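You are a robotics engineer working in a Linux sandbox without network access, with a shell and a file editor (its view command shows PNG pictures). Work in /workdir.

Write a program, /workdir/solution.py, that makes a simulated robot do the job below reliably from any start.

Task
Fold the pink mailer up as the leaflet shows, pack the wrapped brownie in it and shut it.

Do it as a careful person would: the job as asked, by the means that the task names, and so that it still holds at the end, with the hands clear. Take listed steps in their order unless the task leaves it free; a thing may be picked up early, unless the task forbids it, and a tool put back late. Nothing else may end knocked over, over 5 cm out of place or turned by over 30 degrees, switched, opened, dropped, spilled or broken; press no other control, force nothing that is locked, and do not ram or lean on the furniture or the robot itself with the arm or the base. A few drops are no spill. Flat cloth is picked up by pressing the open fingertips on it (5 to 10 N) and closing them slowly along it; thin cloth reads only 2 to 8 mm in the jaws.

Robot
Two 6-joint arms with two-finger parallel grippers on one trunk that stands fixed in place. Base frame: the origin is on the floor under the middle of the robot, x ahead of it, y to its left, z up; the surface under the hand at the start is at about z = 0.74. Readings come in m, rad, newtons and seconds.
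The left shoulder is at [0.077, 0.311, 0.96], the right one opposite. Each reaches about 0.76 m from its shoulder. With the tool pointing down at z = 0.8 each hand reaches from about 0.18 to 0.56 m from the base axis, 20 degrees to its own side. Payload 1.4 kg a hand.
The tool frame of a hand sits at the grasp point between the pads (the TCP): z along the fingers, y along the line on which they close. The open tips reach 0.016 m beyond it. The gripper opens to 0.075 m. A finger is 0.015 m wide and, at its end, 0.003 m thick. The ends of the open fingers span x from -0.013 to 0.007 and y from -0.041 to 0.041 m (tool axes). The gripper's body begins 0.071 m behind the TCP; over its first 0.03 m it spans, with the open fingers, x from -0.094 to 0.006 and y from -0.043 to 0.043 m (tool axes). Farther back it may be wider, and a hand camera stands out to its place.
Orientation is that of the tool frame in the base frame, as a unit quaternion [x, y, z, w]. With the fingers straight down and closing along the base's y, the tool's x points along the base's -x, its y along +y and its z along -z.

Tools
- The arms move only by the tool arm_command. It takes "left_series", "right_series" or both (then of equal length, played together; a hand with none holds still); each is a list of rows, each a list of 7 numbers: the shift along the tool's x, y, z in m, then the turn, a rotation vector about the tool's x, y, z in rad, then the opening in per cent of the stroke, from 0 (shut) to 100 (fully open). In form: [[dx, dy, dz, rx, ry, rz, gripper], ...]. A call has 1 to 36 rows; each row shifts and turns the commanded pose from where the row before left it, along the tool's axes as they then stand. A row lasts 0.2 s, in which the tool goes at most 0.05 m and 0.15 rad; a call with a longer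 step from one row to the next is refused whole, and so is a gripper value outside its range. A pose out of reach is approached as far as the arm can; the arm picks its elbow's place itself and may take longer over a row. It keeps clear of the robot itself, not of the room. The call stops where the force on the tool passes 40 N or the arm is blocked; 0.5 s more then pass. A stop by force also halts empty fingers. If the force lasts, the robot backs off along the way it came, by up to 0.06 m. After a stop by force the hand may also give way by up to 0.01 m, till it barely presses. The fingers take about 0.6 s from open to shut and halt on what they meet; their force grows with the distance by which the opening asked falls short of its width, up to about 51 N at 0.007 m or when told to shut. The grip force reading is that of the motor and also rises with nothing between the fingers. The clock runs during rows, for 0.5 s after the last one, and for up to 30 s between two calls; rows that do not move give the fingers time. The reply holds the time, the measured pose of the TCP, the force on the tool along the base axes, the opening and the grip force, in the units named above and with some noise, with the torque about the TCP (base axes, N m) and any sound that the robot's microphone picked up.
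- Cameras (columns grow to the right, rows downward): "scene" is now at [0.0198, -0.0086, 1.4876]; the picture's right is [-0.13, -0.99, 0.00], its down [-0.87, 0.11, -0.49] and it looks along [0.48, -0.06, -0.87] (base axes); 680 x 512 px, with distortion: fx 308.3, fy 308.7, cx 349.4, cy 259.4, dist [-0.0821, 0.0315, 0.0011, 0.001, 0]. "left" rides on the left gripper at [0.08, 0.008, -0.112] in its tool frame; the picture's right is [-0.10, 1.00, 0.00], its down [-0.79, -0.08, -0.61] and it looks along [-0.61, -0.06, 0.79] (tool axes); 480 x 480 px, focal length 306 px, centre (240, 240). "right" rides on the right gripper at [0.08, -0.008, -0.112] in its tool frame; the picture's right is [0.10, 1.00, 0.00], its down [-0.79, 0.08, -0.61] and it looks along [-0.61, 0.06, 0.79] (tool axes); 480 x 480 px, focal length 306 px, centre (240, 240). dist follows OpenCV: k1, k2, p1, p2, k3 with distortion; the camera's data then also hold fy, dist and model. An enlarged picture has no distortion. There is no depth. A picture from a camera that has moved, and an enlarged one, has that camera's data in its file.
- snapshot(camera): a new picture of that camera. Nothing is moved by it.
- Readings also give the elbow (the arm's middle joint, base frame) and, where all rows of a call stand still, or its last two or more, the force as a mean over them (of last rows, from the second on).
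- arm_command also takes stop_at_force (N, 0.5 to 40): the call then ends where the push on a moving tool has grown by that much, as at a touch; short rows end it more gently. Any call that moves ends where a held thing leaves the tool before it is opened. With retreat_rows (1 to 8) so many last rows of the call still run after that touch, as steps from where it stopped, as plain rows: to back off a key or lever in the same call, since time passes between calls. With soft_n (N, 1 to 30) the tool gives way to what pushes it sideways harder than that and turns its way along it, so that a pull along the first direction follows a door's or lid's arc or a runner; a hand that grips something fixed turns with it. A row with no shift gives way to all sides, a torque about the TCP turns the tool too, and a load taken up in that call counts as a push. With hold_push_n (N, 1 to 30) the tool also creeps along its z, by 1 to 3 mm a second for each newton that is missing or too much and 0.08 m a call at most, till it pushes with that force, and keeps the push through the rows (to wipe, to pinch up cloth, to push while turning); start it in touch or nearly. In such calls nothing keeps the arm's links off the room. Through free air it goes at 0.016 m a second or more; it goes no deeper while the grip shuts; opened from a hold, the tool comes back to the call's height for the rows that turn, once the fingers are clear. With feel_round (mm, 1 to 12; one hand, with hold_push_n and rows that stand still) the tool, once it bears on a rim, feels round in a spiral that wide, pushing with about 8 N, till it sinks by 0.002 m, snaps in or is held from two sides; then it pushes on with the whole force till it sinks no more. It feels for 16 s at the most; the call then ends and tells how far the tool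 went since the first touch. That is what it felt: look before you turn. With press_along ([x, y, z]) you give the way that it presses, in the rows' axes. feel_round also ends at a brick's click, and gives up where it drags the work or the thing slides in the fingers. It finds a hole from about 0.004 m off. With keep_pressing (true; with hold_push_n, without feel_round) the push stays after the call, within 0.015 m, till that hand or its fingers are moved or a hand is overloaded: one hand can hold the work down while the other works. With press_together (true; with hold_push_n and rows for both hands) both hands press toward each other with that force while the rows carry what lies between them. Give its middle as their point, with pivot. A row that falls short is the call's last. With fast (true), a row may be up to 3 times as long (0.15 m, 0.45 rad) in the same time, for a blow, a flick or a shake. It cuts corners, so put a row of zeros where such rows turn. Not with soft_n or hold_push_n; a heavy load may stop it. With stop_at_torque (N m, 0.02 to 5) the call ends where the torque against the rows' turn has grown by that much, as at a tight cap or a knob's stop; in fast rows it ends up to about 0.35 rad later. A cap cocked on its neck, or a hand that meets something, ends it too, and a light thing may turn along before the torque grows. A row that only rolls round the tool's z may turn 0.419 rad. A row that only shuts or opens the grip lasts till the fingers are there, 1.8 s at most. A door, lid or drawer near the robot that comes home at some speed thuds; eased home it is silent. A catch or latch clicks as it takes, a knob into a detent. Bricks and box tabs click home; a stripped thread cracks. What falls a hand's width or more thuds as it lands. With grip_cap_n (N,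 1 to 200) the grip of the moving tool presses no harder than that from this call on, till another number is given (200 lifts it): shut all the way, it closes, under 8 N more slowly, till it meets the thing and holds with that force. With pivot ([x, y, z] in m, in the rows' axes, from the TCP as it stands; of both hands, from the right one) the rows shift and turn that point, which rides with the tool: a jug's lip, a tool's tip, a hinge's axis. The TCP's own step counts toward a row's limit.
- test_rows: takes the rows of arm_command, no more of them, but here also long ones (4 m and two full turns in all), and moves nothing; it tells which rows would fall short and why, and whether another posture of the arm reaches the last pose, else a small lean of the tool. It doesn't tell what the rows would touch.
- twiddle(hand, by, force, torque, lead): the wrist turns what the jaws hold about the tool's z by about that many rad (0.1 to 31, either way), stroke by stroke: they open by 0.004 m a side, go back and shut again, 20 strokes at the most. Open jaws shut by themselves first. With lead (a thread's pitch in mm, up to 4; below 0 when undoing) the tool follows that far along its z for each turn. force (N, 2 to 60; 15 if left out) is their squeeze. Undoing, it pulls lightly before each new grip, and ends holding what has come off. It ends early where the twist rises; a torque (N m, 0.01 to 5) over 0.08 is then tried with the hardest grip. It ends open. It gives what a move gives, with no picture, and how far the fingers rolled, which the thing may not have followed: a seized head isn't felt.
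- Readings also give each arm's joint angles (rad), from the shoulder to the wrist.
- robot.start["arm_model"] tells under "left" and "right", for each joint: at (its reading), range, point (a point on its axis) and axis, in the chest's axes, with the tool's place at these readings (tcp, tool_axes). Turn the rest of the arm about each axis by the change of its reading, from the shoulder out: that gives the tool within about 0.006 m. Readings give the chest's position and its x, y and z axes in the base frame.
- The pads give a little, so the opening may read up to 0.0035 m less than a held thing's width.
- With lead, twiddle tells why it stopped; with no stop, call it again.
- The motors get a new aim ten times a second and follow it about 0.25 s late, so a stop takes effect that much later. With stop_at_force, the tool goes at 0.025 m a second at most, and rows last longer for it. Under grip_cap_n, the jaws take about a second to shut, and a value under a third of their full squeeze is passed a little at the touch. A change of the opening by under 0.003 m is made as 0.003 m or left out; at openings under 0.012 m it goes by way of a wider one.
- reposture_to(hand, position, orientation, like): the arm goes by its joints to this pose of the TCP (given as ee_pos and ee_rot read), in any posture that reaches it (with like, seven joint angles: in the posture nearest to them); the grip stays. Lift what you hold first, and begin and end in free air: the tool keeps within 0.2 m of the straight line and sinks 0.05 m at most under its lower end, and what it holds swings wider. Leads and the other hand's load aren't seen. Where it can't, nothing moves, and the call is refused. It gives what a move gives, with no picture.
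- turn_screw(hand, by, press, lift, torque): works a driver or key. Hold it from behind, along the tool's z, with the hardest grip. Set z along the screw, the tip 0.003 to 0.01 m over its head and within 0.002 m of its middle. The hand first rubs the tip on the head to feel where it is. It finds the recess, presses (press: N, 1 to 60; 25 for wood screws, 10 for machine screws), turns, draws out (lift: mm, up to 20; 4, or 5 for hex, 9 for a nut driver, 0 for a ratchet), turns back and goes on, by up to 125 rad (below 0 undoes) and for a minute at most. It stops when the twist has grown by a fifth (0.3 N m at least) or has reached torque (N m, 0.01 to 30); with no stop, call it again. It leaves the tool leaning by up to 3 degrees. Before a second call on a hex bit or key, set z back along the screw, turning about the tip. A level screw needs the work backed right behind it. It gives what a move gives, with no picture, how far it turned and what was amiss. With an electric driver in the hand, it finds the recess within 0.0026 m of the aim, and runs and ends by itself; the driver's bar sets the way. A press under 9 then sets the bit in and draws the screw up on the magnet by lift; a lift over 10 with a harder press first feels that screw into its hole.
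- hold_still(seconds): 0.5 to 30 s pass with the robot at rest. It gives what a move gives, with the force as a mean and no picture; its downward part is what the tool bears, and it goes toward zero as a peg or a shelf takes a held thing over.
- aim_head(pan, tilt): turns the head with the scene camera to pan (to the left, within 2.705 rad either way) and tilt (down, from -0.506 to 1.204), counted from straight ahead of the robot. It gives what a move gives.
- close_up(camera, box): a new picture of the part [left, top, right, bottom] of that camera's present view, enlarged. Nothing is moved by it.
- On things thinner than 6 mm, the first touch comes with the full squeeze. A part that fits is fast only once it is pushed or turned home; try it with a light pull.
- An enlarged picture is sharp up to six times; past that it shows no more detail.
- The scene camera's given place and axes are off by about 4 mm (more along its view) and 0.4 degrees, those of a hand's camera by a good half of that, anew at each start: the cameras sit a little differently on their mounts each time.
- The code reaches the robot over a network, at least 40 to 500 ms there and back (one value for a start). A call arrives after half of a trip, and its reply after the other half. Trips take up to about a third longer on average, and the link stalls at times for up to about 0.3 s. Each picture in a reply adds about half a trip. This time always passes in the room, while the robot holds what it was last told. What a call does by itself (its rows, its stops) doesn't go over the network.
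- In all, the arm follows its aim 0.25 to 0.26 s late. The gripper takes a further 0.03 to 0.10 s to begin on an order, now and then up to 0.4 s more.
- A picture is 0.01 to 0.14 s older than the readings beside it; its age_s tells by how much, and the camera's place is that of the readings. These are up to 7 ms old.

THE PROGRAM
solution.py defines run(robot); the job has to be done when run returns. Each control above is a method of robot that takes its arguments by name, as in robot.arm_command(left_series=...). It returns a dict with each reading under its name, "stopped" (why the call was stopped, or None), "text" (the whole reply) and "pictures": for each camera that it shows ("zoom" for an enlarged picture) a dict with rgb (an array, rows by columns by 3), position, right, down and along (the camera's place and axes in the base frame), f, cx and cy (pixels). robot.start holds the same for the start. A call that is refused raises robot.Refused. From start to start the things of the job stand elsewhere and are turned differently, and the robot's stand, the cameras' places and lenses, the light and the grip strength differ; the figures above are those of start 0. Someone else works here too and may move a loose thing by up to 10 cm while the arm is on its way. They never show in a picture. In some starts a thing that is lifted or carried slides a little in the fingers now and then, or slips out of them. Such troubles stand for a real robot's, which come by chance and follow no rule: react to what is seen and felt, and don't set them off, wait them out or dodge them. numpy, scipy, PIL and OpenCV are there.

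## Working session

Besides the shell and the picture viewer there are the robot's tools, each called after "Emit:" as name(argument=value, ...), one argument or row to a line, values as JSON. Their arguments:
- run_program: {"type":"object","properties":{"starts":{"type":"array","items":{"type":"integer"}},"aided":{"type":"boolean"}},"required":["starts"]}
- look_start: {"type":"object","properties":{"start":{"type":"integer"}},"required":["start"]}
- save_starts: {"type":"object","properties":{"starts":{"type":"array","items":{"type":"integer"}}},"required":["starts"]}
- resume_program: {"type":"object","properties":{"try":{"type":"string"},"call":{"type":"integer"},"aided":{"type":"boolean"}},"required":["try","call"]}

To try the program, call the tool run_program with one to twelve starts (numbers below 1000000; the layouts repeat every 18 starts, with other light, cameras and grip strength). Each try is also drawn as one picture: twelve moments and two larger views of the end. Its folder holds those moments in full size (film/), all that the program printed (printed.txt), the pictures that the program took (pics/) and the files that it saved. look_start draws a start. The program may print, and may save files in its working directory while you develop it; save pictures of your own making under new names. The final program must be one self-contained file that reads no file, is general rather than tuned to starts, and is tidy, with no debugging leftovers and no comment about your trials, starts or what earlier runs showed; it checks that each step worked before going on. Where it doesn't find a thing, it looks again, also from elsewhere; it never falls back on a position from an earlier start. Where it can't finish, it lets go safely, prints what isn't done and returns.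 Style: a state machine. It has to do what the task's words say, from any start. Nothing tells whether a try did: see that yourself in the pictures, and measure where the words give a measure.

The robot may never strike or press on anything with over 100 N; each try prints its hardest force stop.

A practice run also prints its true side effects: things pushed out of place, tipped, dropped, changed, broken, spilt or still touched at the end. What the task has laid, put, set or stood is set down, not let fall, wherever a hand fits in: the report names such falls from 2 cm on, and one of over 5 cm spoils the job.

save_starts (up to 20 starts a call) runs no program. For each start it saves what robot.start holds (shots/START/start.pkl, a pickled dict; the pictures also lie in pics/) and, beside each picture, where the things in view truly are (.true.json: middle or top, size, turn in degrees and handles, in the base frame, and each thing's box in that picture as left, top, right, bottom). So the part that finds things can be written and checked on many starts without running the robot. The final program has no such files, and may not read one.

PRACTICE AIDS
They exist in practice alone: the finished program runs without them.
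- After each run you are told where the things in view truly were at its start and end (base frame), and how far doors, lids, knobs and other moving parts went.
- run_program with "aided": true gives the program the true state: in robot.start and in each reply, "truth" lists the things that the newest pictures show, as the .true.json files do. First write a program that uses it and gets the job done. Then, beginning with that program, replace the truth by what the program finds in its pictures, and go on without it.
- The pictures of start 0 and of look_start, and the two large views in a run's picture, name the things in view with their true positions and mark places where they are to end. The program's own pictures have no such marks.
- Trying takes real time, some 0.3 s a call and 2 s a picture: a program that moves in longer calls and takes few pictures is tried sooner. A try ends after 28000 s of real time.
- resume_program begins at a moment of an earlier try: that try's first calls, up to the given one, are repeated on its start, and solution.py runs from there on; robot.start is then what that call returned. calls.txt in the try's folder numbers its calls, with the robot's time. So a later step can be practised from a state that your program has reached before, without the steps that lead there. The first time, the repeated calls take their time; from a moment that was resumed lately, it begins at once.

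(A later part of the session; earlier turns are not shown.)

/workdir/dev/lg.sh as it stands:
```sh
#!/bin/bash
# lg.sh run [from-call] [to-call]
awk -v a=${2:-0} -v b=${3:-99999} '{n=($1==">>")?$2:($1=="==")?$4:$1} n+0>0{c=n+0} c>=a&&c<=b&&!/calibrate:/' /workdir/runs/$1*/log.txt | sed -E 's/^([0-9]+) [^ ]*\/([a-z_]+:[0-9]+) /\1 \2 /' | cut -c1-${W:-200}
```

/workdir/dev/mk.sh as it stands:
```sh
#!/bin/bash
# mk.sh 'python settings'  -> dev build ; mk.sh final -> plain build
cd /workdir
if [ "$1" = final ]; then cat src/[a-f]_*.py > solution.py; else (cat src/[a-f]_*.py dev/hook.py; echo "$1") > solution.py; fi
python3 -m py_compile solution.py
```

```bash
cd /workdir && cat src/e_job.py; cat dev/hook.py
```

```text
# ------------------------------------------------------------ working on it
# Places on the mailer are in mm and are given for the right hand; the left hand gets their mirror image.
# A hand's lean is (out, near, spin) in degrees: its body leans out to its own side and near to the robot,
# and spin turns its camera from the robot's side to its own side.

SQUARE = -90 * DEG
FLAT_PLACE = np.array([0.33, 0, SQUARE])              # here the hands reach the flat lid
WORK_PLACE = np.array([0.39, 0, SQUARE])              # and here they have room in front of the front wall
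# Place and lean of the hand for each calibration picture.
VIEWS = [((70, -20, 150), (10, 10, 0)), ((60, 20, 90), (0, 0, 70)), ((90, 30, 70), (45, 0, 0)), ((-10, 0, 90), (25, 0, 90)),
         ((120, 0, 90), (20, 0, -40)), ((30, -60, 80), (10, -15, 10)), ((40, -70, 110), (35, 35, -20)),
         ((110, -60, 70), (50, -10, 40)), ((20, 40, 100), (15, 30, 30)), ((0, -50, 70), (5, 0, 0))]
# Spots at which a finger can press on the flat blank.
PRESS_SPOTS = {name: [(u * MM, v * MM, CARD) for u in range(-190, 191, 10) for v in range(-100, 261, 10)
                      if cv2.pointPolygonTest(np.float32(outline), (u, v), True) > 12] for name, (*_, outline) in PANELS.items()}
SLIDING = 0.38                                        # friction of the card on the table
GENTLE = 4                                            # N of grip that leave no dent in the brownie
WEIGHT = 1.0                                          # N, of the brownie
LOCKED, CURLED, RAISED, FLAT = (90, 81, 99), (48, 50, 48), (45, 8, 8), (0, 0, 0)      # the three creases of a side wall
SHUT, AJAR = {"lid": 90, "tuck": 90}, {"lid": 50, "tuck": 56}
ON_WALL, ON_LID = (38, 0, 90), (60, 0, 90)            # leans for pinching the front wall and the standing lid
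UPRIGHT = 88                                          # degrees of the back wall at which a side wall rolls freely
SETBACKS = 10
ramp = np.interp


def leaning(arm, out, near, spin):
    return rot(X * arm.side * out * DEG) @ rot(-Y * near * DEG) @ rot(Z * arm.side * spin * DEG) @ facing(-Z, -X)


def edge_on(out, near):
    """This lean, spun so that the finger's end lies level: a corner of it would dig into the card."""
    return out, near, -np.arctan2(np.sin(near * DEG), np.tan(out * DEG)) / DEG


def on(name, point, angles):
    """Where a point of the flat blank goes when the creases are folded so."""
    return apply(fold(angles)[name], np.array(point) * MM) / MM


def turned(name, direction, angles):
    return fold(angles)[name][:3, :3] @ np.array(direction, float)


def side(arm, angles):
    return {f"{arm.name} {crease}": angle for crease, angle in zip(("outer", "top", "inner"), angles)}


def backed(T, distance):
    return T @ pose(-Z * distance * MM)


class Bench:
    """The robot at the table, and the small skills that the job's steps are made of."""

    def __init__(self, robot):
        self.robot, self.hands, self.eyes = robot, Hands(robot), Eyes(robot)
        self.left, self.right = self.hands.both
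        self.in_hand = None                           # the brownie's pose in the right hand

    @property
    def mailer(self):
        return self.eyes.mailer

    @property
    def walls_up(self):
        return min(self.mailer["back"], self.mailer["front"]) > 82.5

    def at(self, arm, point, lean, gap=0):
        """Pose with a finger's end at this point: the outer finger of this gap, or the inner one of a gap below 0."""
        place = pose(np.array(point) * [arm.side, 1, 1] * MM, rot(-Z * SQUARE) @ leaning(arm, *lean))
        return self.mailer.frame @ place @ pose(Y * arm.side * gap / 2 * MM)

    def along(self, arm, direction):
        return self.mailer.frame[:3, :3] @ (np.array(direction, float) * [arm.side, 1, 1])

    def beside(self, arm, T, shift):
        """T, shifted in the mailer's axes, and swung to point as much more ahead as the wrist needs."""
        T = shifted(T, self.along(arm, shift) * MM)
        swung = (turn_about(T[:3, 3], -Z * arm.side * swing * DEG) @ T for swing in range(0, 31, 5))
        return next((S for S in swung if arm.solve(S) is not None), T)

    def lag(self, arm):
        """By how many mm the fingertips have fallen short of their goal."""
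        return np.linalg.norm(arm.goal[:3, 3] - arm.tip[:3, 3]) / MM

    def go(self, arm, *steps):
        self.hands.move({arm: list(steps)})

    def glide(self, arm, *steps):
        self.hands.glide({arm: list(steps)})

    def place(self, arm, *steps):
        self.hands.place({arm: list(steps)})

    def leave(self, arm, shift):
        """Stop pushing and move off."""
        self.go(arm, Step(rows=2), Step(self.beside(arm, arm.goal, shift)))

    def let_go(self, arm, opening, distance=90):
        """Stop pushing, open, and draw back along the fingers, as far as the arm can."""
        self.go(arm, Step(arm.tip, rows=2))
        self.hands.grip(arm, opening)
        ends = (backed(arm.goal, back) for back in range(distance, 0, -15))
        self.go(arm, Step(next((T for T in ends if arm.nearest(T, arm.q) is not None), None)))

    def park(self, *arms, out=0.33):
        """Move out sideways, then to where the hands hide nothing."""
        paths = {}
        for arm in arms:
            x, y, z = arm.goal[:3, 3]
            aside = pose([min(x, 0.45), -arm.side * max(-arm.side * y, 0.22), max(z, TABLE_Z + 0.13)], leaning(arm, 20, 15, 0))
            rest = pose([0.27, -out * arm.side, TABLE_Z + 0.19], leaning(arm, 0, 0, 0))
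            paths[arm] = [Step(aside, 25), Step(rest, 35)] if z < TABLE_Z + 0.18 else [Step(rest, 35)]
        self.hands.move(paths)

    def look_for(self, what, find):
        """Look ahead, then with the head turned and the hands drawn aside, till find() has it."""
        for pan in (0, -0.35, 0.35, 0):
            self.eyes.face(pan)
            found = find()
            if pan:
                self.eyes.face()
            if found:
                return
            self.park(*self.hands.both, out=0.44 if pan <= 0 else 0.33)
        raise Trouble(f"the {what} is not to be seen")

    def hand_picture(self, arm):
        """A picture of this hand's camera, with that camera's true pose."""
        picture = Picture(self.robot.snapshot(camera=arm.name)["pictures"][arm.name], gripper=True)
        arm.refine(arm.q, picture.pose @ inv(arm.mount), 30)
        picture.pose = arm.camera
        return picture

    def measure_lid(self):
        """See how the lid and its tuck stand. That takes a look from the side, through the right hand's camera."""
        guesses = {"lid": 0, "tuck": min(self.mailer["tuck"], AJAR["tuck"])}, AJAR, SHUT
        self.eyes.measure(*guesses)
        self.glide(self.right, Step(self.at(self.right, (145, 0, 215), (44, 0, 90)), 25, OPEN), Step())
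        picture = self.hand_picture(self.right)
        self.park(self.right)
        fits = [Mailer(self.mailer.x, {**self.mailer.angles, **guess}) for guess in guesses]
        for fit in fits:
            fit.fit(picture, ["lid", "tuck"], (8, 5))
        best = max(fits, key=lambda fit: fit.met - fit.wrong)
        require(best.met > 0.4, "the lid cannot be made out")
        self.mailer.angles.update({name: best[name] for name in SHUT})

    def hold_down(self, arm, point, lean, force, above=60):
        """Press the flat card onto the table with shut fingers."""
        self.go(arm, Step(self.at(arm, (*point, above), lean), 30, 0))
        self.glide(arm, Step(self.at(arm, (*point, 11), lean), 15))
        self.go(arm, Step(self.at(arm, (*point, 3), lean), 4), Step(push=-force * Z, rows=2))
        require(self.eyes.measure({"back": self.mailer["back"]}) < 0.018, "the mailer is not where it was")

    def pinch(self, arm, point, lean, opening):
        """Take a standing panel between the fingers."""
        target = self.at(arm, point, lean)
        self.go(arm, Step(backed(target, 85), 25, opening))
        self.glide(arm, Step(target, 15))
        self.hands.grip(arm, 0)
        require(arm.gap > 1.2, "the fingers missed the card")

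    def calibrate(self, arms, views):
        """Learn the arms' errors from their own cameras' views of the flat blank; tells whether it lay still."""
        middle = on_table([np.clip(self.mailer.x[0], 0.34, 0.4), np.clip(self.mailer.x[1], -0.05, 0.1), SQUARE])
        before = {arm: arm.terms for arm in arms}
        for arm in arms:
            seen, ends = [], ([], [])
            for point, lean in views:
                target = pose(apply(middle, np.array(point) * [arm.side, 1, 1] * MM), leaning(arm, *lean))
                if not arm.reaches(target):
                    continue
                self.glide(arm, Step(target, 25, OPEN), Step())
                picture = self.hand_picture(arm)
                camera = self.mailer.locate_camera(picture, 0.01, 0.1, (40, 30, 20, 14, 8, 5, 3, 3))
                if camera is not None and np.linalg.norm(camera[:3, 3] - picture.pose[:3, 3]) < 0.035:
                    seen.append((arm.q, arm.way, camera))
                    arm.calibrate(seen)
                for found, corner in zip(ends, TIP_CORNERS):
                    found.append(finger_end(picture, picture.pixels(apply(inv(arm.mount), corner))))
            arm.find_tips(picture, [[end for end in found if end is not None] for found in ends])
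            arm.known = len(seen) if seen and arm.calibrate(seen) < 0.002 else 0
            self.park(arm)
        if self.eyes.measure() > 0.002:
            for arm in arms:
                arm.terms, arm.known = before[arm], 0
                arm.goal = arm.tip
        return all(arm.known >= 0.6 * len(views) for arm in arms)

    def short_of_leaflet(self, x):
        """This place for the flat blank, or as much nearer the robot as keeps its lid off what stands behind."""
        room, edge = self.eyes.table.room(), RIM[RIM_PANEL == NAMES.index("tuck")]
        places = [x - X * back for back in np.arange(0, 0.06, 0.003)]
        return next((p for p in places if room(apply(on_table(p), edge)) > 0.006), places[-1])

    def drag_to(self, target):
        """Slide and turn the blank, stage by stage, under a finger of each hand."""
        for _ in range(10):
            miss = target - self.mailer.x
            miss[2] = (miss[2] + np.pi) % (2 * np.pi) - np.pi
            if (np.abs(miss) < [0.009, 0.015, 5.5 * DEG]).all():
                return
            goal = self.mailer.x + miss / max(1, abs(miss[2]) / (28 * DEG), np.linalg.norm(miss[:2]) / 0.16)
            self.drag(self.short_of_leaflet(goal) if self.mailer["back"] < 30 else goal)
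            self.eyes.measure()
        raise Trouble("the blank does not follow the fingers")

    def drag(self, goal, force=12):
        """One stroke of both hands, pressing on the flat card, that takes the mailer to this place."""
        def pressing(arm, point):
            lean = ramp(-point[1] * arm.side, [0.14, 0.38], [42, 12]), ramp(point[0], [0.28, 0.34, 0.5], [-12, 0, 20])
            return pose(point, leaning(arm, *edge_on(*lean)))

        start, end, half = (on_table(x) for x in (self.mailer.x, goal, (self.mailer.x + goal) / 2))
        moves = fold(self.mailer.angles)
        spots = np.array([spot for name, spots in PRESS_SPOTS.items() if moves[name][2, 2] > 0.99 for spot in spots])
        strokes = {}
        for arm in self.hands.both:
            ideal = [np.clip(half[0, 3] - 0.01, 0.31, 0.42), min(half[1, 3] - 0.145 * arm.side, 0.36), TABLE_Z]
            for spot in sorted(spots, key=lambda spot: np.linalg.norm(apply(half, spot) - ideal)):
                strokes[arm] = [pressing(arm, apply(frame, spot)) for frame in (start, end)]
                if all(arm.reaches(T) and T[0, 3] > 0.285 for T in strokes[arm]):
                    break
            else:
                raise Trouble("the blank is out of reach")
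        self.hands.move({arm: [Step(backed(a, 70), 30, 0)] for arm, (a, _) in strokes.items()})
        self.hands.glide({arm: [Step(shifted(a, 0.01 * Z), 15)] for arm, (a, _) in strokes.items()})
        self.hands.move({arm: [Step(a, 4), Step(push=-force * Z, rows=2)] for arm, (a, _) in strokes.items()})
        rows = int(max(np.linalg.norm(b[:3, 3] - a[:3, 3]) for a, b in strokes.values()) / 0.008) + 1
        paths = {}
        for arm, (a, b) in strokes.items():
            way = unit(b[:3, 3] - a[:3, 3] + 1e-9)
            pull, b = force * (SLIDING * way - Z), shifted(b, 0.004 * way)
            paths[arm] = [Step(push=pull, rows=2), Step(b, 8, push=pull, rows=rows), Step(push=-force * Z, rows=2),
                          Step(rows=2), Step(backed(b, 70))]
        self.hands.move(paths)
        self.mailer.x = np.array(goal)

    def strayed(self, distance, degrees):
        """Whether the mailer is farther than this from where the work is done."""
        return (np.abs(self.mailer.x - WORK_PLACE) > [distance, 1.2 * distance, degrees * DEG]).any()

    def slide_back(self, arm):
        """Slide the box, which this hand holds, back to where the work is done, if it has strayed."""
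        if self.strayed(0.009, 4):
            push, moved = arm.push, on_table(WORK_PLACE) @ inv(self.mailer.frame) @ arm.tip
            self.go(arm, Step(moved, 6, push=-Z), Step(push=-Z, rows=2), Step(push=push, rows=2))
            self.mailer.x = WORK_PLACE.copy()
            self.eyes.measure()

    def scoop(self, arm, name, edge, lift):
        """Push an open finger against a flat flap's edge, and bend the flap up with this force till it stays up."""
        flap, own = "right " + name, f"{arm.name} {name}"

        def on_edge(angle, shift=(0, 0, 0)):
            return self.at(arm, on(flap, (*edge, 0.5), {flap: angle}) + shift - under * np.array([0.5, 0, 1]), lean, OPEN)

        def push(angle, inward, upward):
            return self.along(arm, turned(flap, (-inward, 0, upward), {flap: angle}))

        for more, down in ((0, 3.5), (1.5, 5), (0.5, 2), (2.5, 4), (1.5, 6), (3, 3)):
            if self.mailer[own] > 9:
                break
            now = max(self.mailer[own], 0)
            under = on(flap, (*edge, 0), {flap: now})[2]      # room for the finger's end under the edge
            lean = ramp(under, [1.5, 3], [10, 28]), ramp(self.mailer.x[0] + edge[1] * MM, [0.47, 0.52], [0, 8]), 0
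            force = (5 + 1.3 * lift + more) * ramp(under, [1.5, 3], [1, 0.7])
            self.go(arm, Step(on_edge(now, (10, 0, 45)), 30, OPEN))
            self.place(arm, Step(on_edge(now, (6 + under, 0, 6.5)), 12))
            down = ramp(under, [1.5, 3], [down, 2])
            self.go(arm, Step(on_edge(now, (6 + under, 0, -0.5)), 3, push=-(down + 1) * Z, rows=3),
                    Step(on_edge(now, (-2, 0, -0.5)), 3, push=push(now, 1 + down / 2, -down)),
                    Step(on_edge(now), 3, push=push(now, force, -down), rows=3), Step(push=push(now, force, -1.5)))
            self.go(arm, *[Step(on_edge(t), 10, push=push(t, force * ramp(t, [22, 43], [1, 0.65]), ramp(t - now, [0, 15], [0, lift])))
< truncated lines 278-353 >
...rl = (0, 0) if outer < 20 else (outer - 14, max(top + inner - 15, 0))
        if outer < 20:
            self.get_under_side(arm, holder)
        else:
            entry = raising(first)
            self.go(arm, Step(backed(entry.pose, 70), 25, entry.grip))
            self.glide(arm, Step(entry.pose, 10, entry.grip))
        self.go(arm, *map(raising, np.linspace(first, 90, 10)), *[step(90, over) for over in range(20, 91, 10) if over > curl])
        self.go(arm, *[step(90, max(over, curl)) for over in range(100, 151, 10)])
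        require(self.lag(arm) < 22, "the side wall does not roll over")
        self.go(arm, *[step(90, over) for over in (156, 162, 168, 174, 180, 180)])

    def lock_side(self, arm):
        """Clamp the rolled wall and rock the hand inward: that draws the inner half down, till its tabs click into the floor."""
        before, push = self.hands.clicks, self.along(arm, (5.5, 0, -10))
        for out in (5, 7, 0, 7, -2, 7):
            self.go(arm, Step(self.at(arm, (85, 2, 20), (out, 32, 0)), 6, min(arm.grip, 18), rows=2), Step(rows=2))
            self.hands.grip(arm, 0)
            require(5 < arm.gap < 17, "the side wall is not between the fingers")
            rocked = turn_about(arm.tip[:3, 3], -self.mailer.frame[:3, 1] * arm.side * (out + 6) * DEG) @ arm.tip
            self.go(arm, Step(arm.tip, push=-10 * Z, rows=2), Step(rocked, 8, push=push), Step(push=push, rows=2))
            self.go(arm, Step(arm.tip, rows=2))
            self.hands.grip(arm, 20)
            if self.hands.clicks > before:
                self.mailer.angles.update(side(arm, LOCKED))
                return
        raise Trouble("the tabs did not click")

    def take_brownie(self, tilts):
        """Grip it gently, the hand tilted along it by one of these angles; returns its pose in the hand."""
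        arm, place = self.right, on_table(self.eyes.brownie)
        ways = sorted((place, place @ pose(R=rot(Z * np.pi))), key=lambda T: -T[:2, 0].sum())      # the camera away from the box first
        for tilt, lying in itertools.product(tilts, ways):
            grasp = lying @ pose([-0.004, 0, 0.011], facing(-Z, -X) @ rot(-Y * tilt * DEG))
            if arm.reaches(grasp) and arm.reaches(backed(grasp, 70)):
                break
        else:
            raise Trouble("the brownie is out of reach")
        self.place(arm, Step(backed(grasp, 75), 25, OPEN), Step(backed(grasp, 42), 15))
        turns = self.eyes.brownie[2] + np.arange(-24, 25, 4) * DEG
        score, x = match_brownie(self.hand_picture(arm), self.eyes.brownie, 0.12, 0.002, turns)
        require(score > 0.45 and (np.abs(x - self.eyes.brownie) < [0.012, 0.012, 13 * DEG]).all(), "the brownie is not where it was")
        self.glide(arm, Step(grasp, 10))
        self.hands.grip(arm, 38, GENTLE)
        require(self.holds_brownie, "the fingers missed the brownie")
        self.in_hand, arm.load = inv(grasp) @ lying, WEIGHT

    @property
    def holds_brownie(self):
        return self.right.grip == 38 and 47 < self.right.gap < 58

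    def set_brownie(self, x, height):
        """Carry it at this height to x and set it down."""
        arm = self.right
        ends = [on_table(x + Z * turn) @ inv(self.in_hand) for turn in (0, np.pi)]
        end = min(ends, key=lambda T: (not arm.reaches(T), np.linalg.norm(gap6(arm.goal, T)[3:])))
        self.go(arm, Step(shifted(arm.goal, Z * (end[2, 3] + height - arm.goal[2, 3])), 8), Step(shifted(end, Z * height), 15))
        require(self.holds_brownie, "the brownie slipped")
        self.place(arm, Step(shifted(end, 0.004 * Z), 8))
        self.go(arm, Step(end, 3), Step(rows=2))
        self.hands.grip(arm, OPEN, GENTLE)
        self.go(arm, Step(backed(end, 70), 15))
        self.hands.grip(arm, OPEN)

    def bear_on(self, arm, step, stages, force, most, others=lambda value: {}, within=2.5):
        """Follow step(value, force) stage by stage, bearing on the card as hard as it needs; returns that force."""
        for values in stages:
            self.hands.move({arm: [step(value, force) for value in values], **others(values[-1])})
            direction = unit(step(values[-1], 2).push - step(values[-1], 1).push)
            while True:
                behind = (arm.goal[:3, 3] - arm.tip[:3, 3]) @ direction
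                more = 0.7 * arm.stiffness(direction) * behind
                if behind < within * MM or force == most:
                    force = float(np.clip(force + more, 0.5, most))
                    break
                force = min(force + max(more, 0.8), most)
                self.go(arm, *[step(values[-1], force)] * 2)
            require(behind < 0.015, "the card does not give way")
        return force

    def on_tuck(self, arm, lid, tuck, force, forward=0):
        """The near finger pushing on the tuck, and the far one, behind the lid, pushing that forward."""
        angles, lean = {"back": 90, "lid": lid, "tuck": tuck}, (42, ramp(tuck, [0, 112], [0, -6]), 90)
        depth = ramp(tuck, [20, 70], [268, 259]) - ramp(lid, [0, 15, 27], [0, 2, 5.5])
        point = on("tuck", (-15, depth, -ramp(tuck, [0, 60, 90, 110], [7, 4.5, 4, 3])), angles)
        gap = ramp(tuck, [0, 72, 96, 112], [30, 50, 50, 38.5])
        push = turned("tuck", force * Z, angles) + turned("lid", forward * Z, angles)
        return Step(self.at(arm, point, lean, -gap), 8, gap, self.along(arm, push))

    def lid_at(self, lid):
        return self.mailer.frame @ fold({"back": 90, "lid": lid})["lid"]

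    def on_lid(self, arm, lid, near, gap, force):
        """The far finger on the lid, near its front edge."""
        point = on("lid", (-15, 192, -3.5), {"back": 90, "lid": lid})
        return Step(self.at(arm, point, (42, near, 90), gap), 6, gap, force * self.lid_at(lid)[:3, 2])

    def squeeze_wing(self, arm):
        """Fold a wing right over onto the lid, so that it springs back to a little past square."""
        def step(angle):
            angles = {"back": 90, "right wing": angle}
            point = on("right wing", (ramp(angle, [90, 150], [116, 110]), 170, 0), angles) + Y * ramp(angle, [0, 70, 110], [4, 2.5, 0])
            gap = max(ramp(angle, [110, 140], [70, 58.5]) - point[1], 4)
            push = turned("right wing", (0, 0, ramp(angle, [0, 12], [0, 2.1])), angles)
            push *= ramp(angle, [140, 165], [1, 0]), ramp(angle, [110, 135], [1, 0]), 1
            return Step(self.at(arm, point, (ramp(angle, [60, 150], [60, 77]), 0, 90), -gap), 8, gap, self.along(arm, push))

        self.go(arm, Step(self.at(arm, (150, 60, 135), ON_LID), grip=8), Step(self.at(arm, (145, 72, 130), ON_LID)))
        self.glide(arm, step(-12))
        self.mailer.angles[arm.name + " wing"] = 103
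        self.go(arm, *map(step, np.linspace(0, 90, 10)))
        self.go(arm, *map(step, np.linspace(100, 165, 8)))
        self.hands.grip(arm, 0)
        require(4 < arm.gap < 12, f"the {arm.name} wing is not between the fingers")
        self.mailer.angles[arm.name + " wing"] = 172

    def release_wing(self, arm):
        """Let the wing spring up between the opening fingers, and draw off sideways."""
        self.hands.grip(arm, 12)
        self.go(arm, Step(self.at(arm, (46, 60, 114), (75, 0, 90), 73), 8, 73), Step(rows=3),
                Step(self.at(arm, (100, 62, 122), (68, 0, 90), 73), 12), Step(self.at(arm, (150, 58, 130), ON_LID, 73)))
        self.mailer.angles[arm.name + " wing"] = 103


# ---- dev hooks
import pickle,glob,os,time,sys,traceback
np.set_printoptions(precision=1,suppress=True,linewidth=220)
SHORT={'pink mailer':'box','wrapped brownie':'brownie'}
KNOWN={'t','chest position','chest axes','head pan, tilt'}
ab=lambda n:''.join(w[0] for w in n.split()).upper() if ' ' in n else n
LOGF=open('log.txt','a')
def log(*a):print(*a,file=LOGF,flush=True)
class Spy:
    def __init__(s,robot): s.r=robot;s.start=robot.start;s.Refused=robot.Refused;s.n=0;s.truth={};s.said={};s.t=robot.start.get('t',0);s.eat(robot.start)
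    def eat(s,r):
        for t in r.get('truth',[]):
            n=t['name'];n=SHORT.get(n,n.replace('pink mailer ','').replace(' wall','').replace('lid wing','wing').replace(' flap',''));s.truth[n]=dict(t,n=s.n)
        s.t=r.get('t',s.t);s.last=r
    def __getattr__(s,k):
        f=getattr(s.r,k)
        def g(**kw):
            s.n+=1;r=f(**kw);s.eat(r)
            snd=[l[:230] for l in r['text'].split('\n') if l.split(':')[0] not in KNOWN and not l.startswith(('stops so far','left_','right_','right joints','left joints'))] if k=='arm_command' else []
            if snd:log('   >>',s.n,snd)
            return r
        return g
    def ang(s):
        o=''
        for k in('box','brownie'):
            b=s.truth.get(k)
            if b:
                v=np.r_[np.array(b['centre'])*1000,b['yaw'],b['tilt']]
                if np.abs(v-s.said.get(k,0)).max()>1.5:s.said[k]=v;o+='%s(%.0f,%.0f,%.0f,%.0f,%.0f) '%(k,*v)
        return o+' '.join('%s=%.0f%s'%(ab(n),s.truth[n]['now'],'' if s.truth[n]['n']==s.n else '?') for n in NAMES if n in s.truth and 'now' in s.truth[n] and abs(s.truth[n]['now']-s.said.get(n,0))>=2 and not s.said.update({n:s.truth[n]['now']}))
JOB=[None]
def where():
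    return '/'.join('%s:%d'%(f.name,f.lineno) for f in traceback.extract_stack()[:-2] if f.name not in('run','advance','go','glide','place','move','<module>','g','w','<lambda>') and 'solution' in f.filename)[-44:]
def _wrap(cls,name,after):
    f=getattr(cls,name)
    def w(s,*a,**k):
        try:r=f(s,*a,**k)
        except Trouble:after(s,None,*a,**k);raise
        after(s,r,*a,**k);return r
    setattr(cls,name,w)
def _hands(H,arms):
    J=JOB[0];B=inv(J.mailer.frame);f=lambda v:'(%.0f,%.0f,%.0f)'%tuple(v*1000)
    log(H.robot.n,where(),*['%s%s m%s g%.0f%s'%(a.name[0].upper(),f(apply(B,a.tip[:3,3])),f(B[:3,:3]@(a.tip[:3,3]-a.goal[:3,3])),a.gap,':%.0f'%H.reply[a.name+'_finger_force'] if a.gap>1.2 and H.reply[a.name+'_finger_force']>2 else '')+(' F%.1f/%.0f'%(np.linalg.norm(a.push),np.linalg.norm(H.reply[a.name+'_force'])) if a.push.any() else '')+(' short%s way%s'%(np.round((a.planned-a.q)*a.way*1000).astype(int),a.way.astype(int)) if JOINTLOG and hasattr(a,'planned') else '') for a in arms],H.robot.ang())
_wrap(Hands,'move',lambda H,r,paths:_hands(H,paths))
_wrap(Hands,'grip',lambda H,r,arm,*a:_hands(H,[arm]))
def _fit(E,m,guess,unknown):
    if m is None:return
    T=E.robot.truth;b=T.get('box');p=E.zoom
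    e='' if not b else 'err%s '%((m.x-[*b['centre'][:2],b['yaw']*DEG])*[1000,1000,1/DEG])
    log(E.robot.n,'SEE',where()[-30:],m.x*[1000,1000,1/DEG],e+'met%.2f wr%.2f'%(m.met,m.wrong),' '.join('%s%.0f'%(ab(n),m[n])+('/%.0f'%T[n]['now'] if n in T else '') for n in NAMES[1:] if n in unknown or n in T and T[n]['n']==E.robot.n and abs(T[n]['now']-m[n])>6))
    im=p.rgb[...,::-1].copy()
    for o in outlines(m.frame,m.angles):cv2.polylines(im,[np.int32(p.project(o)*16)],True,(0,255,0),1,cv2.LINE_AA,4)
    cv2.putText(im,'%d %s'%(E.robot.n,JOB[0].state.__name__),(5,25),0,.8,(0,255,255),2);cv2.imwrite('s%04d.jpg'%E.robot.n,im)
_wrap(Eyes,'fit_mailer',_fit)
def _br(E,r,*a):
    b=E.robot.truth.get('brownie');log(E.robot.n,'BROWNIE',r,r and E.brownie*[1000,1000,1/DEG],b and (b['centre'],b['yaw'],b['tilt']))
_wrap(Eyes,'brownie_near',_br)
_wrap(Bench,'calibrate',lambda J,r,arms,views:log('CAL',r,[(a.known,(inv(a.tip_from_camera)@inv(a.mount)@pose(TIP))[:3,3]*-1000,a.terms[:3]*1000,a.terms[6:12]*1000) for a in arms]))
def plain(o):return {k:v for k,v in o.__dict__.items() if k not in('robot','chain','hands','eyes','left','right','both','state','reply','zoom')}
def pack_(o):
    if isinstance(o,(Picture,Mailer,Table,Plan,Chain)):return ('@',type(o).__name__,{k:pack_(v) for k,v in o.__dict__.items() if not(isinstance(o,Picture) and k in('rgb','red','blue','rosy','brown','level','free')) and k!='source'})
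    return {k:pack_(v) for k,v in o.items()} if isinstance(o,dict) else o
def unpack_(o):
    if isinstance(o,tuple) and len(o)==3 and isinstance(o[0],str) and o[0]=='@':x=object.__new__(globals()[o[1]]);x.__dict__.update(unpack_(o[2]));return x
    return {k:unpack_(v) for k,v in o.items()} if isinstance(o,dict) else o
def save(J):
    spy=J.robot;r=J.hands.reply
    d=dict(n=spy.n,t=spy.t,truth=spy.truth,state=J.state.__name__,job=plain(J),eyes=plain(J.eyes),hands=plain(J.hands),arms=[dict(plain(a),chain=a.chain) for a in J.hands.both],q=r['right_joint angles']+r['left_joint angles'])
    d['arms']=[pack_(a) for a in d['arms']]
    pickle.dump(pack_(d),open('/workdir/state/%s_%d_%.1f_%d.pkl'%(d['state'],spy.n,spy.t,time.time()*1e6%1e12),'wb'))
def restore(robot):
    st=robot.start;best=None
    for f in sorted(glob.glob('/workdir/state/*.pkl'),key=os.path.getmtime):
        if abs(float(f.split('_')[-2])-st['t'])>40:continue
        d=pickle.load(open(f,'rb'));e=np.abs(np.array(d['q'])-(st['right_joint angles']+st['left_joint angles'])).max()+.002*abs(d['t']-st['t'])+100*np.abs(np.array(d['arms'][0]['chain'][2]['at'])-START_AT(st,d)).max()
        if best is None or e<=best[0]:best=(e,f,d)
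    e,f,d=best;log('restored',f,'%.4f'%e);spy=Spy(robot);spy.n=d['n'];spy.truth={**d['truth']};spy.eat(st)
    def new(cls,x):o=object.__new__(cls);o.__dict__.update(unpack_(x));o.robot=spy;return o
    J=new(Job,d['job']);J.eyes=new(Eyes,d['eyes']);H=J.hands=new(Hands,d['hands']);H.both=H.left,H.right=J.left,J.right=tuple(new(Arm,a) for a in d['arms'])
    J.__dict__.setdefault('failed',None);J.__dict__.setdefault('creased',False);J.eyes.__dict__.setdefault('pan',0)
    if J.eyes.table and not hasattr(J.eyes.table,'pink'):J.eyes.table.view=J.eyes.view;J.eyes.table.pink=np.zeros(J.eyes.view.card.shape,np.uint8)
    H.take(dict(st,text=''));J.state=getattr(J,FORCE or d['state']);return J
START_AT=lambda st,d:np.array(d['arms'][0]['chain'][2]['at'])
JOINTLOG=0;FORCE=None;STOP=None;MAXSET=2
def run(robot):
    J=JOB[0]=restore(robot) if robot.start['t']>1 else Job(Spy(robot));s0=J.setbacks;path=[]
    try:
        while J.state and J.state.__name__!=STOP:
            if path:save(J)
            path.append('%s@%d'%(J.state.__name__[:9],J.robot.n));log('==',J.state.__name__,'call',J.robot.n,'t',J.robot.t);k=J.setbacks;J.advance()
            if J.setbacks>k:log('!! SETBACK',J.robot.n)
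            if J.setbacks-s0>=MAXSET:save(J);path.append('%s@%d'%(J.state.__name__[:9],J.robot.n));break
        else:
            if J.state:save(J)
    except BaseException:log(traceback.format_exc());print(traceback.format_exc()[-600:])
    print(*path,J.robot.n)
_hp=Bench.hand_picture
def hp(J,arm):
    p=_hp(J,arm)
    if 'measure_lid' in where():pickle.dump((p.__dict__,J.mailer.x,J.mailer.angles,J.robot.truth),open('side%d.pkl'%J.robot.n,'wb'))
    return p
Bench.hand_picture=hp
_wrap(Bench,'measure_lid',lambda J,r:log(J.robot.n,'LID',J.mailer['lid'],J.mailer['tuck']))
_mb=match_brownie
def match_brownie(picture,middle,half,*a):
    r=_mb(picture,middle,half,*a)
    if half==0.12:log('HOVER',r[0],(r[1]-middle)*[1000,1000,1/DEG])
    return r
```

```bash
cd /workdir && dev/mk.sh 'MAXSET=1;STOP="bend_front"' && sed -n 275,356p src/e_job.py
```

```text
                    Step(on_edge(now, (-2, 0, -0.5)), 3, push=push(now, 1 + down / 2, -down)),
                    Step(on_edge(now), 3, push=push(now, force, -down), rows=3), Step(push=push(now, force, -1.5)))
            self.go(arm, *[Step(on_edge(t), 10, push=push(t, force * ramp(t, [22, 43], [1, 0.65]), ramp(t - now, [0, 15], [0, lift])))
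                           for t in np.linspace(now, 43, 7)[1:]])
            self.go(arm, Step(rows=2), Step(self.beside(arm, arm.goal, (20, 0, 12)), 10),
                    Step(self.at(arm, (edge[0] + 90, min(edge[1], 140), 80), (20, 15, 0), OPEN)))
            self.eyes.measure({own: 16})
        require(self.mailer[own] > 9, f"the {name} does not come up")

    def fold_ears(self, arm):
        for which in ("front", "back"):
            self.fold_ear(arm, which)

    def fold_ear(self, arm, which):
        """Fold an ear in, and so much farther that it springs back to about square."""
        name, ear = f"{arm.name} {which} ear", f"right {which} ear"

        def step(angle, force):
            angles = {"front": 90, "back": self.mailer["back"], ear: angle}
            if which == "back":
                lean = [ramp(angle, [-35, 20, 90, 135], marks) for marks in ((45, 45, 45, 15), (8, 30, 30, 45), (0, 0, 0, 30))]
            else:
                lean = ramp(angle, [130, 165], [60, 65]), 3, 0
            point = on(ear, (123, 78 if which == "back" else -78, ramp(angle, [90, 165], [-4, -1])), angles)
            return Step(self.at(arm, point, lean), 12, 0, self.along(arm, turned(ear, (0, 0, force), angles)))

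        for force in (1.1, 2, 3):
            if self.mailer[name] > 76:
                break
            first = min(self.mailer[name], 70) - 28
            near = self.beside(arm, step(first, 0).pose, (50, 0, 25))
            self.go(arm, Step(self.beside(arm, near, (20, -40 if which == "back" else 0, 15)), 25, 0), Step(near))
            self.glide(arm, step(first, 0))
            self.go(arm, *[step(angle, force) for angle in np.r_[np.linspace(first, 90, 9)[1:], np.linspace(90, 165, 7)[1:]]])
            self.go(arm, *[step(angle, max(0, angle - 90) / 70) for angle in np.linspace(165, 70, 7)[1:]])
            self.leave(arm, (70, 0, 30))
            self.eyes.measure({"back": self.mailer["back"], f"{arm.name} front ear": 88, name: 88})
        require(self.mailer[name] > 76, f"the {name} does not stay in")

    def get_under_side(self, arm, holder):
        """Tilt the box with the holding hand, so that shut fingers get under the flat side flap."""
        name, lean, level = arm.name + " outer", (57, 15, 0), holder.goal
        self.go(arm, Step(self.at(arm, (235, -25, 40), lean), 25, 0))
        self.glide(arm, Step(self.at(arm, (228, -35, 4), lean), 10))
        tilt = turn_about(apply(self.mailer.frame, [-0.088 * arm.side, 0, 0]), -self.mailer.frame[:3, 1] * arm.side * 7 * DEG)
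        self.go(holder, Step(rows=2), Step(shifted(tilt @ level, 0.003 * Z), 4, rows=4), Step(rows=2))
        self.go(arm, Step(self.at(arm, (185, -25, 4), lean), 8))
        self.go(holder, Step(level, 4, rows=4), Step(push=-5 * Z, rows=2))
        self.eyes.measure({"back": UPRIGHT, "front": 89, name: max(self.mailer[name], 8)})
        require(self.walls_up and holder.gap > 1.2, "the walls have slipped from the hand")
        require(self.mailer[name] > 3, "the side flap did not come up")

    def roll_side(self, arm, holder):
        """Raise a side wall and roll its inner half over the ears, between the open fingers."""
        def step(outer, over):
            top = ramp(over, [0, 26, 113, 159, 180], [0, 13, 99, 99, 70])
            angles = {"right outer": outer, "right top": top, "right inner": over - top}
            point = on("right inner", (ramp(over, [30, 90], [185, 199]), -5, -1.5), angles)
            reach = point - on("right outer", (123.8, -5, -0.7), angles)      # from where the other finger bears
            out, gap = min(60, np.arctan2(reach[2], -reach[0]) / DEG), np.linalg.norm(reach)
            if over < 60:
                out, gap = ramp(outer, [0, 45], [57, 60]), ramp(outer + over, [40, 110], [0, 58])
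            if out < -4:
                out, gap = -4, (60 - point[2]) * 0.07 - reach[0]
            point[2] = max(point[2], 4)
            push = turned("right inner", (0, 0, ramp(over, [10, 25, 90, 150, 165], [1.2, 3, 2.2, 2.2, 0])), angles)
            push = push * [ramp(over, [90, 115], [1, 0]), 1, 1] - Z * ramp(over, [105, 120, 150, 162], [0, 3, 3, 0])
            return Step(self.at(arm, point, (out, ramp(outer, [0, 60], [15, 30]), 0), -gap), 8, gap, self.along(arm, push))

        def raising(outer):
            if curl < 45:
                return step(outer, max(curl, min(8, outer / 2)))
            angles = {"right outer": outer}               # once it is curled, only the outer half is pushed
            point, lean = on("right outer", (126, -5, -1.5), angles), (ramp(outer, [50, 90], [62, 42]), 30, 0)
            push = turned("right outer", (0, 0, ramp(outer - first, [0, 20], [0, 4.5])), angles)
            return Step(self.at(arm, point, lean, OPEN), 8, OPEN, self.along(arm, push))

        outer, top, inner = (self.mailer[name] for name in side(arm, LOCKED))
        first, curl = (0, 0) if outer < 20 else (outer - 14, max(top + inner - 15, 0))
        if outer < 20:
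            self.get_under_side(arm, holder)
        else:
```

Emit:
run_program(
  starts=[103],
  aided=true,
)

```text
start 103: the program ran to its end; ended at 321 s after 106 calls; force stops 0; side effects: mailer is still touched; picture: runs/105_start103/film.png
truly, at the start (base frame, m): pink mailer middle [0.307, 0.13, 0.741], turned -82.0 degrees; wrapped brownie middle [0.398, -0.175, 0.754], turned 126.0 degrees; pink mailer inside top [0.311, 0.13, 0.743], turned -82.0 degrees; pink mailer right inner wall middle [0.333, -0.05, 0.741], turned to 0.0 degrees (shut 90.0, open 0.0); pink mailer right wall top middle [0.328, -0.019, 0.741], turned to 0.0 degrees (shut 90.0, open 0.0); pink mailer right front ear middle [0.239, 0.009, 0.741], turned to -0.0 degrees (shut 90.0, open 0.0); pink mailer right outer wall middle [0.324, 0.013, 0.741], turned to -0.0 degrees (shut 90.0, open 0.0); pink mailer left outer wall middle [0.29, 0.246, 0.741], turned to -0.0 degrees (shut 90.0, open 0.0); pink mailer left back ear middle [0.374, 0.251, 0.741], turned to 0.0 degrees (shut 90.0, open 0.0); pink mailer right back ear middle [0.406, 0.033, 0.741], turned to 0.0 degrees (shut 90.0, open 0.0); pink mailer left wall top middle [0.285, 0.278, 0.741], turned to 0.0 degrees (shut 90.0, open 0.0); pink mailer front wall middle [0.222, 0.118, 0.741], turned to 0.0 degrees (shut 90.0, open 0.0); pink mailer back wall middle [0.392, 0.142, 0.741], turned to -0.0 degrees (shut 90.0, open 0.0); pink mailer left inner wall middle [0.281, 0.31, 0.741], turned to 0.0 degrees (shut 90.0, open 0.0); pink mailer left front ear middle [0.208, 0.226, 0.741], turned to -0.0 degrees (shut 90.0, open 0.0); pink mailer left lid wing middle [0.461, 0.251, 0.741],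 turned to 0.0 degrees (shut 90.0, open 0.0)
truly, at the end (base frame, m): pink mailer middle [0.269, 0.007, 0.741], turned -89.0 degrees; wrapped brownie middle [0.511, -0.211, 0.754], turned 90.0 degrees; pink mailer inside top [0.273, 0.007, 0.743], turned -89.0 degrees; pink mailer right outer wall middle [0.272, -0.11, 0.742], turned to 0.1 degrees (shut 90.0, open 0.0); pink mailer right front ear middle [0.187, -0.105, 0.742], turned to 0.0 degrees (shut 90.0, open 0.0); pink mailer front wall middle [0.184, 0.005, 0.742], turned to 0.4 degrees (shut 90.0, open 0.0); pink mailer right wall top middle [0.273, -0.143, 0.742], turned to 0.9 degrees (shut 90.0, open 0.0); pink mailer right back ear middle [0.356, -0.101, 0.742], turned to 0.2 degrees (shut 90.0, open 0.0); pink mailer back wall middle [0.355, 0.009, 0.741], turned to -0.0 degrees (shut 90.0, open 0.0); pink mailer right inner wall middle [0.273, -0.174, 0.742], turned to -0.0 degrees (shut 90.0, open 0.0); pink mailer left lid wing middle [0.437, 0.108, 0.749], turned to 19.4 degrees (shut 90.0, open 0.0); pink mailer left back ear middle [0.351, 0.119, 0.742], turned to 0.1 degrees (shut 90.0, open 0.0); pink mailer left inner wall middle [0.265, 0.189, 0.742], turned to -0.0 degrees (shut 90.0, open 0.0); pink mailer left wall top middle [0.266, 0.157, 0.742], turned to 0.9 degrees (shut 90.0, open 0.0); pink mailer left outer wall middle [0.266, 0.125, 0.742], turned to -0.0 degrees (shut 90.0, open 0.0); pink mailer left front ear middle [0.182, 0.115, 0.742], turned to 0.0 degrees (shut 90.0, open 0.0)
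truly, parts that move: pink mailer right inner wall turns from 90 (shut) to 0 (open) degrees: 0 at the start, 0 to 0 on the way, -0 at the end; pink mailer right wall top turns from 90 (shut) to 0 (open) degrees: 0 at the start, 0 to 1 on the way, 0.9 at the end; pink mailer right front ear turns from 90 (shut) to 0 (open) degrees: -0 at the start, -0 to -0 on the way, 0 at the end; pink mailer right outer wall turns from 90 (shut) to 0 (open) degrees: -0 at the start, -0.1 to 0.1 on the way, 0.1 at the end; pink mailer left outer wall turns from 90 (shut) to 0 (open) degrees: -0 at the start, -0.1 to -0 on the way, -0 at the end; pink mailer left back ear turns from 90 (shut) to 0 (open) degrees: 0 at the start, 0 to 0.1 on the way, 0.1 at the end; pink mailer right back ear turns from 90 (shut) to 0 (open) degrees: 0 at the start, 0 to 0.2 on the way, 0.2 at the end; pink mailer left wall top turns from 90 (shut) to 0 (open) degrees: 0 at the start, 0 to 0.9 on the way, 0.9 at the end
lift_lid: a pose was out of reach
find_thin@0 clear_bro@8 clear_bro@22 square_up@43 lift_wing@89 lift_lid@103 recover@106 106
```

```bash
cd /workdir && W=230 dev/lg.sh 105_start103 43 110 | tail -60; ls runs/105_start103 | head -30; ls runs/105_start103/film
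```

```text
43 SEE clear_brownie:1428/measure:846 [303.  127.4 -81.4] err[-4.  -2.6  0.6] met0.99 wr0.00 
== square_up call 43 t 103.9
44 drag:1118 L(-159,50,64) m(2,1,-1) g0 R(180,9,53) m(4,-4,-2) g0 
45 drag:1119 L(-130,38,12) m(-0,-2,-1) g0 R(131,21,13) m(1,1,-0) g0 
46 drag:1120 L(-131,43,-0) m(-1,3,-3) g0 F12.0/16 R(133,20,0) m(3,0,-3) g0 F12.0/15 
47 drag:1128 L(-41,21,54) m(2,3,-1) g0 R(303,-44,54) m(-0,6,0) g0 box(268,6,742,-89,0) 
48 SEE :1435/drag_to:1097/measure:846 [265.1   3.6 -88.3] err[-2.9 -2.4  0.7] met1.00 wr0.00 
49 park:1005 L(-324,17,189) m(2,3,-1) g0 R(330,3,192) m(-3,9,2) g0 
50 SEE square_up:1438/measure:846 [265.1   3.6 -88.3] err[-2.9 -2.4  0.7] met0.99 wr0.00 
CAL True [(9, array([-1. , -0.8,  0.8]), array([ 6.9, -2.1,  2.3]), array([-6.5,  6.6,  9.5, 28.7, -9.3, 20.7])), (9, array([-1.2, -2.3,  1.8]), array([1.6, 0.1, 3.3]), array([  8.6,  11.1,   5.8,   6.5,  29.9, -35.4]))]
== lift_wing call 89 t 272.5
90 hold_down:1042 R(50,170,60) m(0,-2,-0) g0 
91 hold_down:1043 R(50,170,11) m(-0,-2,0) g0 
92 hold_down:1044 R(55,167,-4) m(5,-5,-7) g0 F22.0/24 
93 SEE 446/hold_down:1045/measure:846 [265.1   3.6 -88.3] err[-2.9 -2.4  0.7] met0.98 wr0.01 back-1/-0
94 scoop:1160 L(-98,176,51) m(1,2,-1) g75 
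95 scoop:1161 L(-95,175,12) m(0,1,-1) g75 
96 scoop:1161 L(-97,173,12) m(-2,-1,-2) g75 
97 scoop:1161 L(-96,174,12) m(-1,-0,-2) g75 
98 scoop:1161 L(-95,173,12) m(0,-1,-1) g75 
99 scoop:1163 L(-83,172,5) m(7,-2,-2) g75 F10.1/11 
100 scoop:1166 L(-71,173,40) m(5,-1,-1) g75 F7.5/7 LW=45
101 scoop:1168 L(-183,137,91) m(-2,-3,-2) g75 LW=19
102 SEE ng:1447/scoop:1170/measure:846 [265.1   3.6 -88.3] err[-2.9 -2.4  0.7] met0.91 wr0.03 LW18/19
103 leave:988 R(67,157,46) m(-3,5,3) g0 
== lift_lid call 103 t 310.9
104 hold_down:1042 R(47,-22,43) m(2,-2,-2) g0 
105 hold_down:1043 R(47,-21,11) m(2,-1,0) g0 
   >> 106 ["right hand out of reach, approached as far as the arm can: row 8 (row 8: the arm would meet the robot's body; short by 0.029 m and 0.105 rad)"]
106 hold_down:1044 R(49,-23,2) m(4,-3,-1) g0 F22.0/22 
!! SETBACK 106
calls.txt
film
film.png
log.txt
pics
printed.txt
s0004.jpg
s0005.jpg
s0022.jpg
s0043.jpg
s0048.jpg
s0050.jpg
s0089.jpg
s0093.jpg
s0102.jpg
solution.py
00_0s.png
01_12s.png
02_25s.png
03_48s.png
04_66s.png
05_85s.png
06_111s.png
07_146s.png
08_182s.png
09_232s.png
10_278s.png
11_321s.png
```

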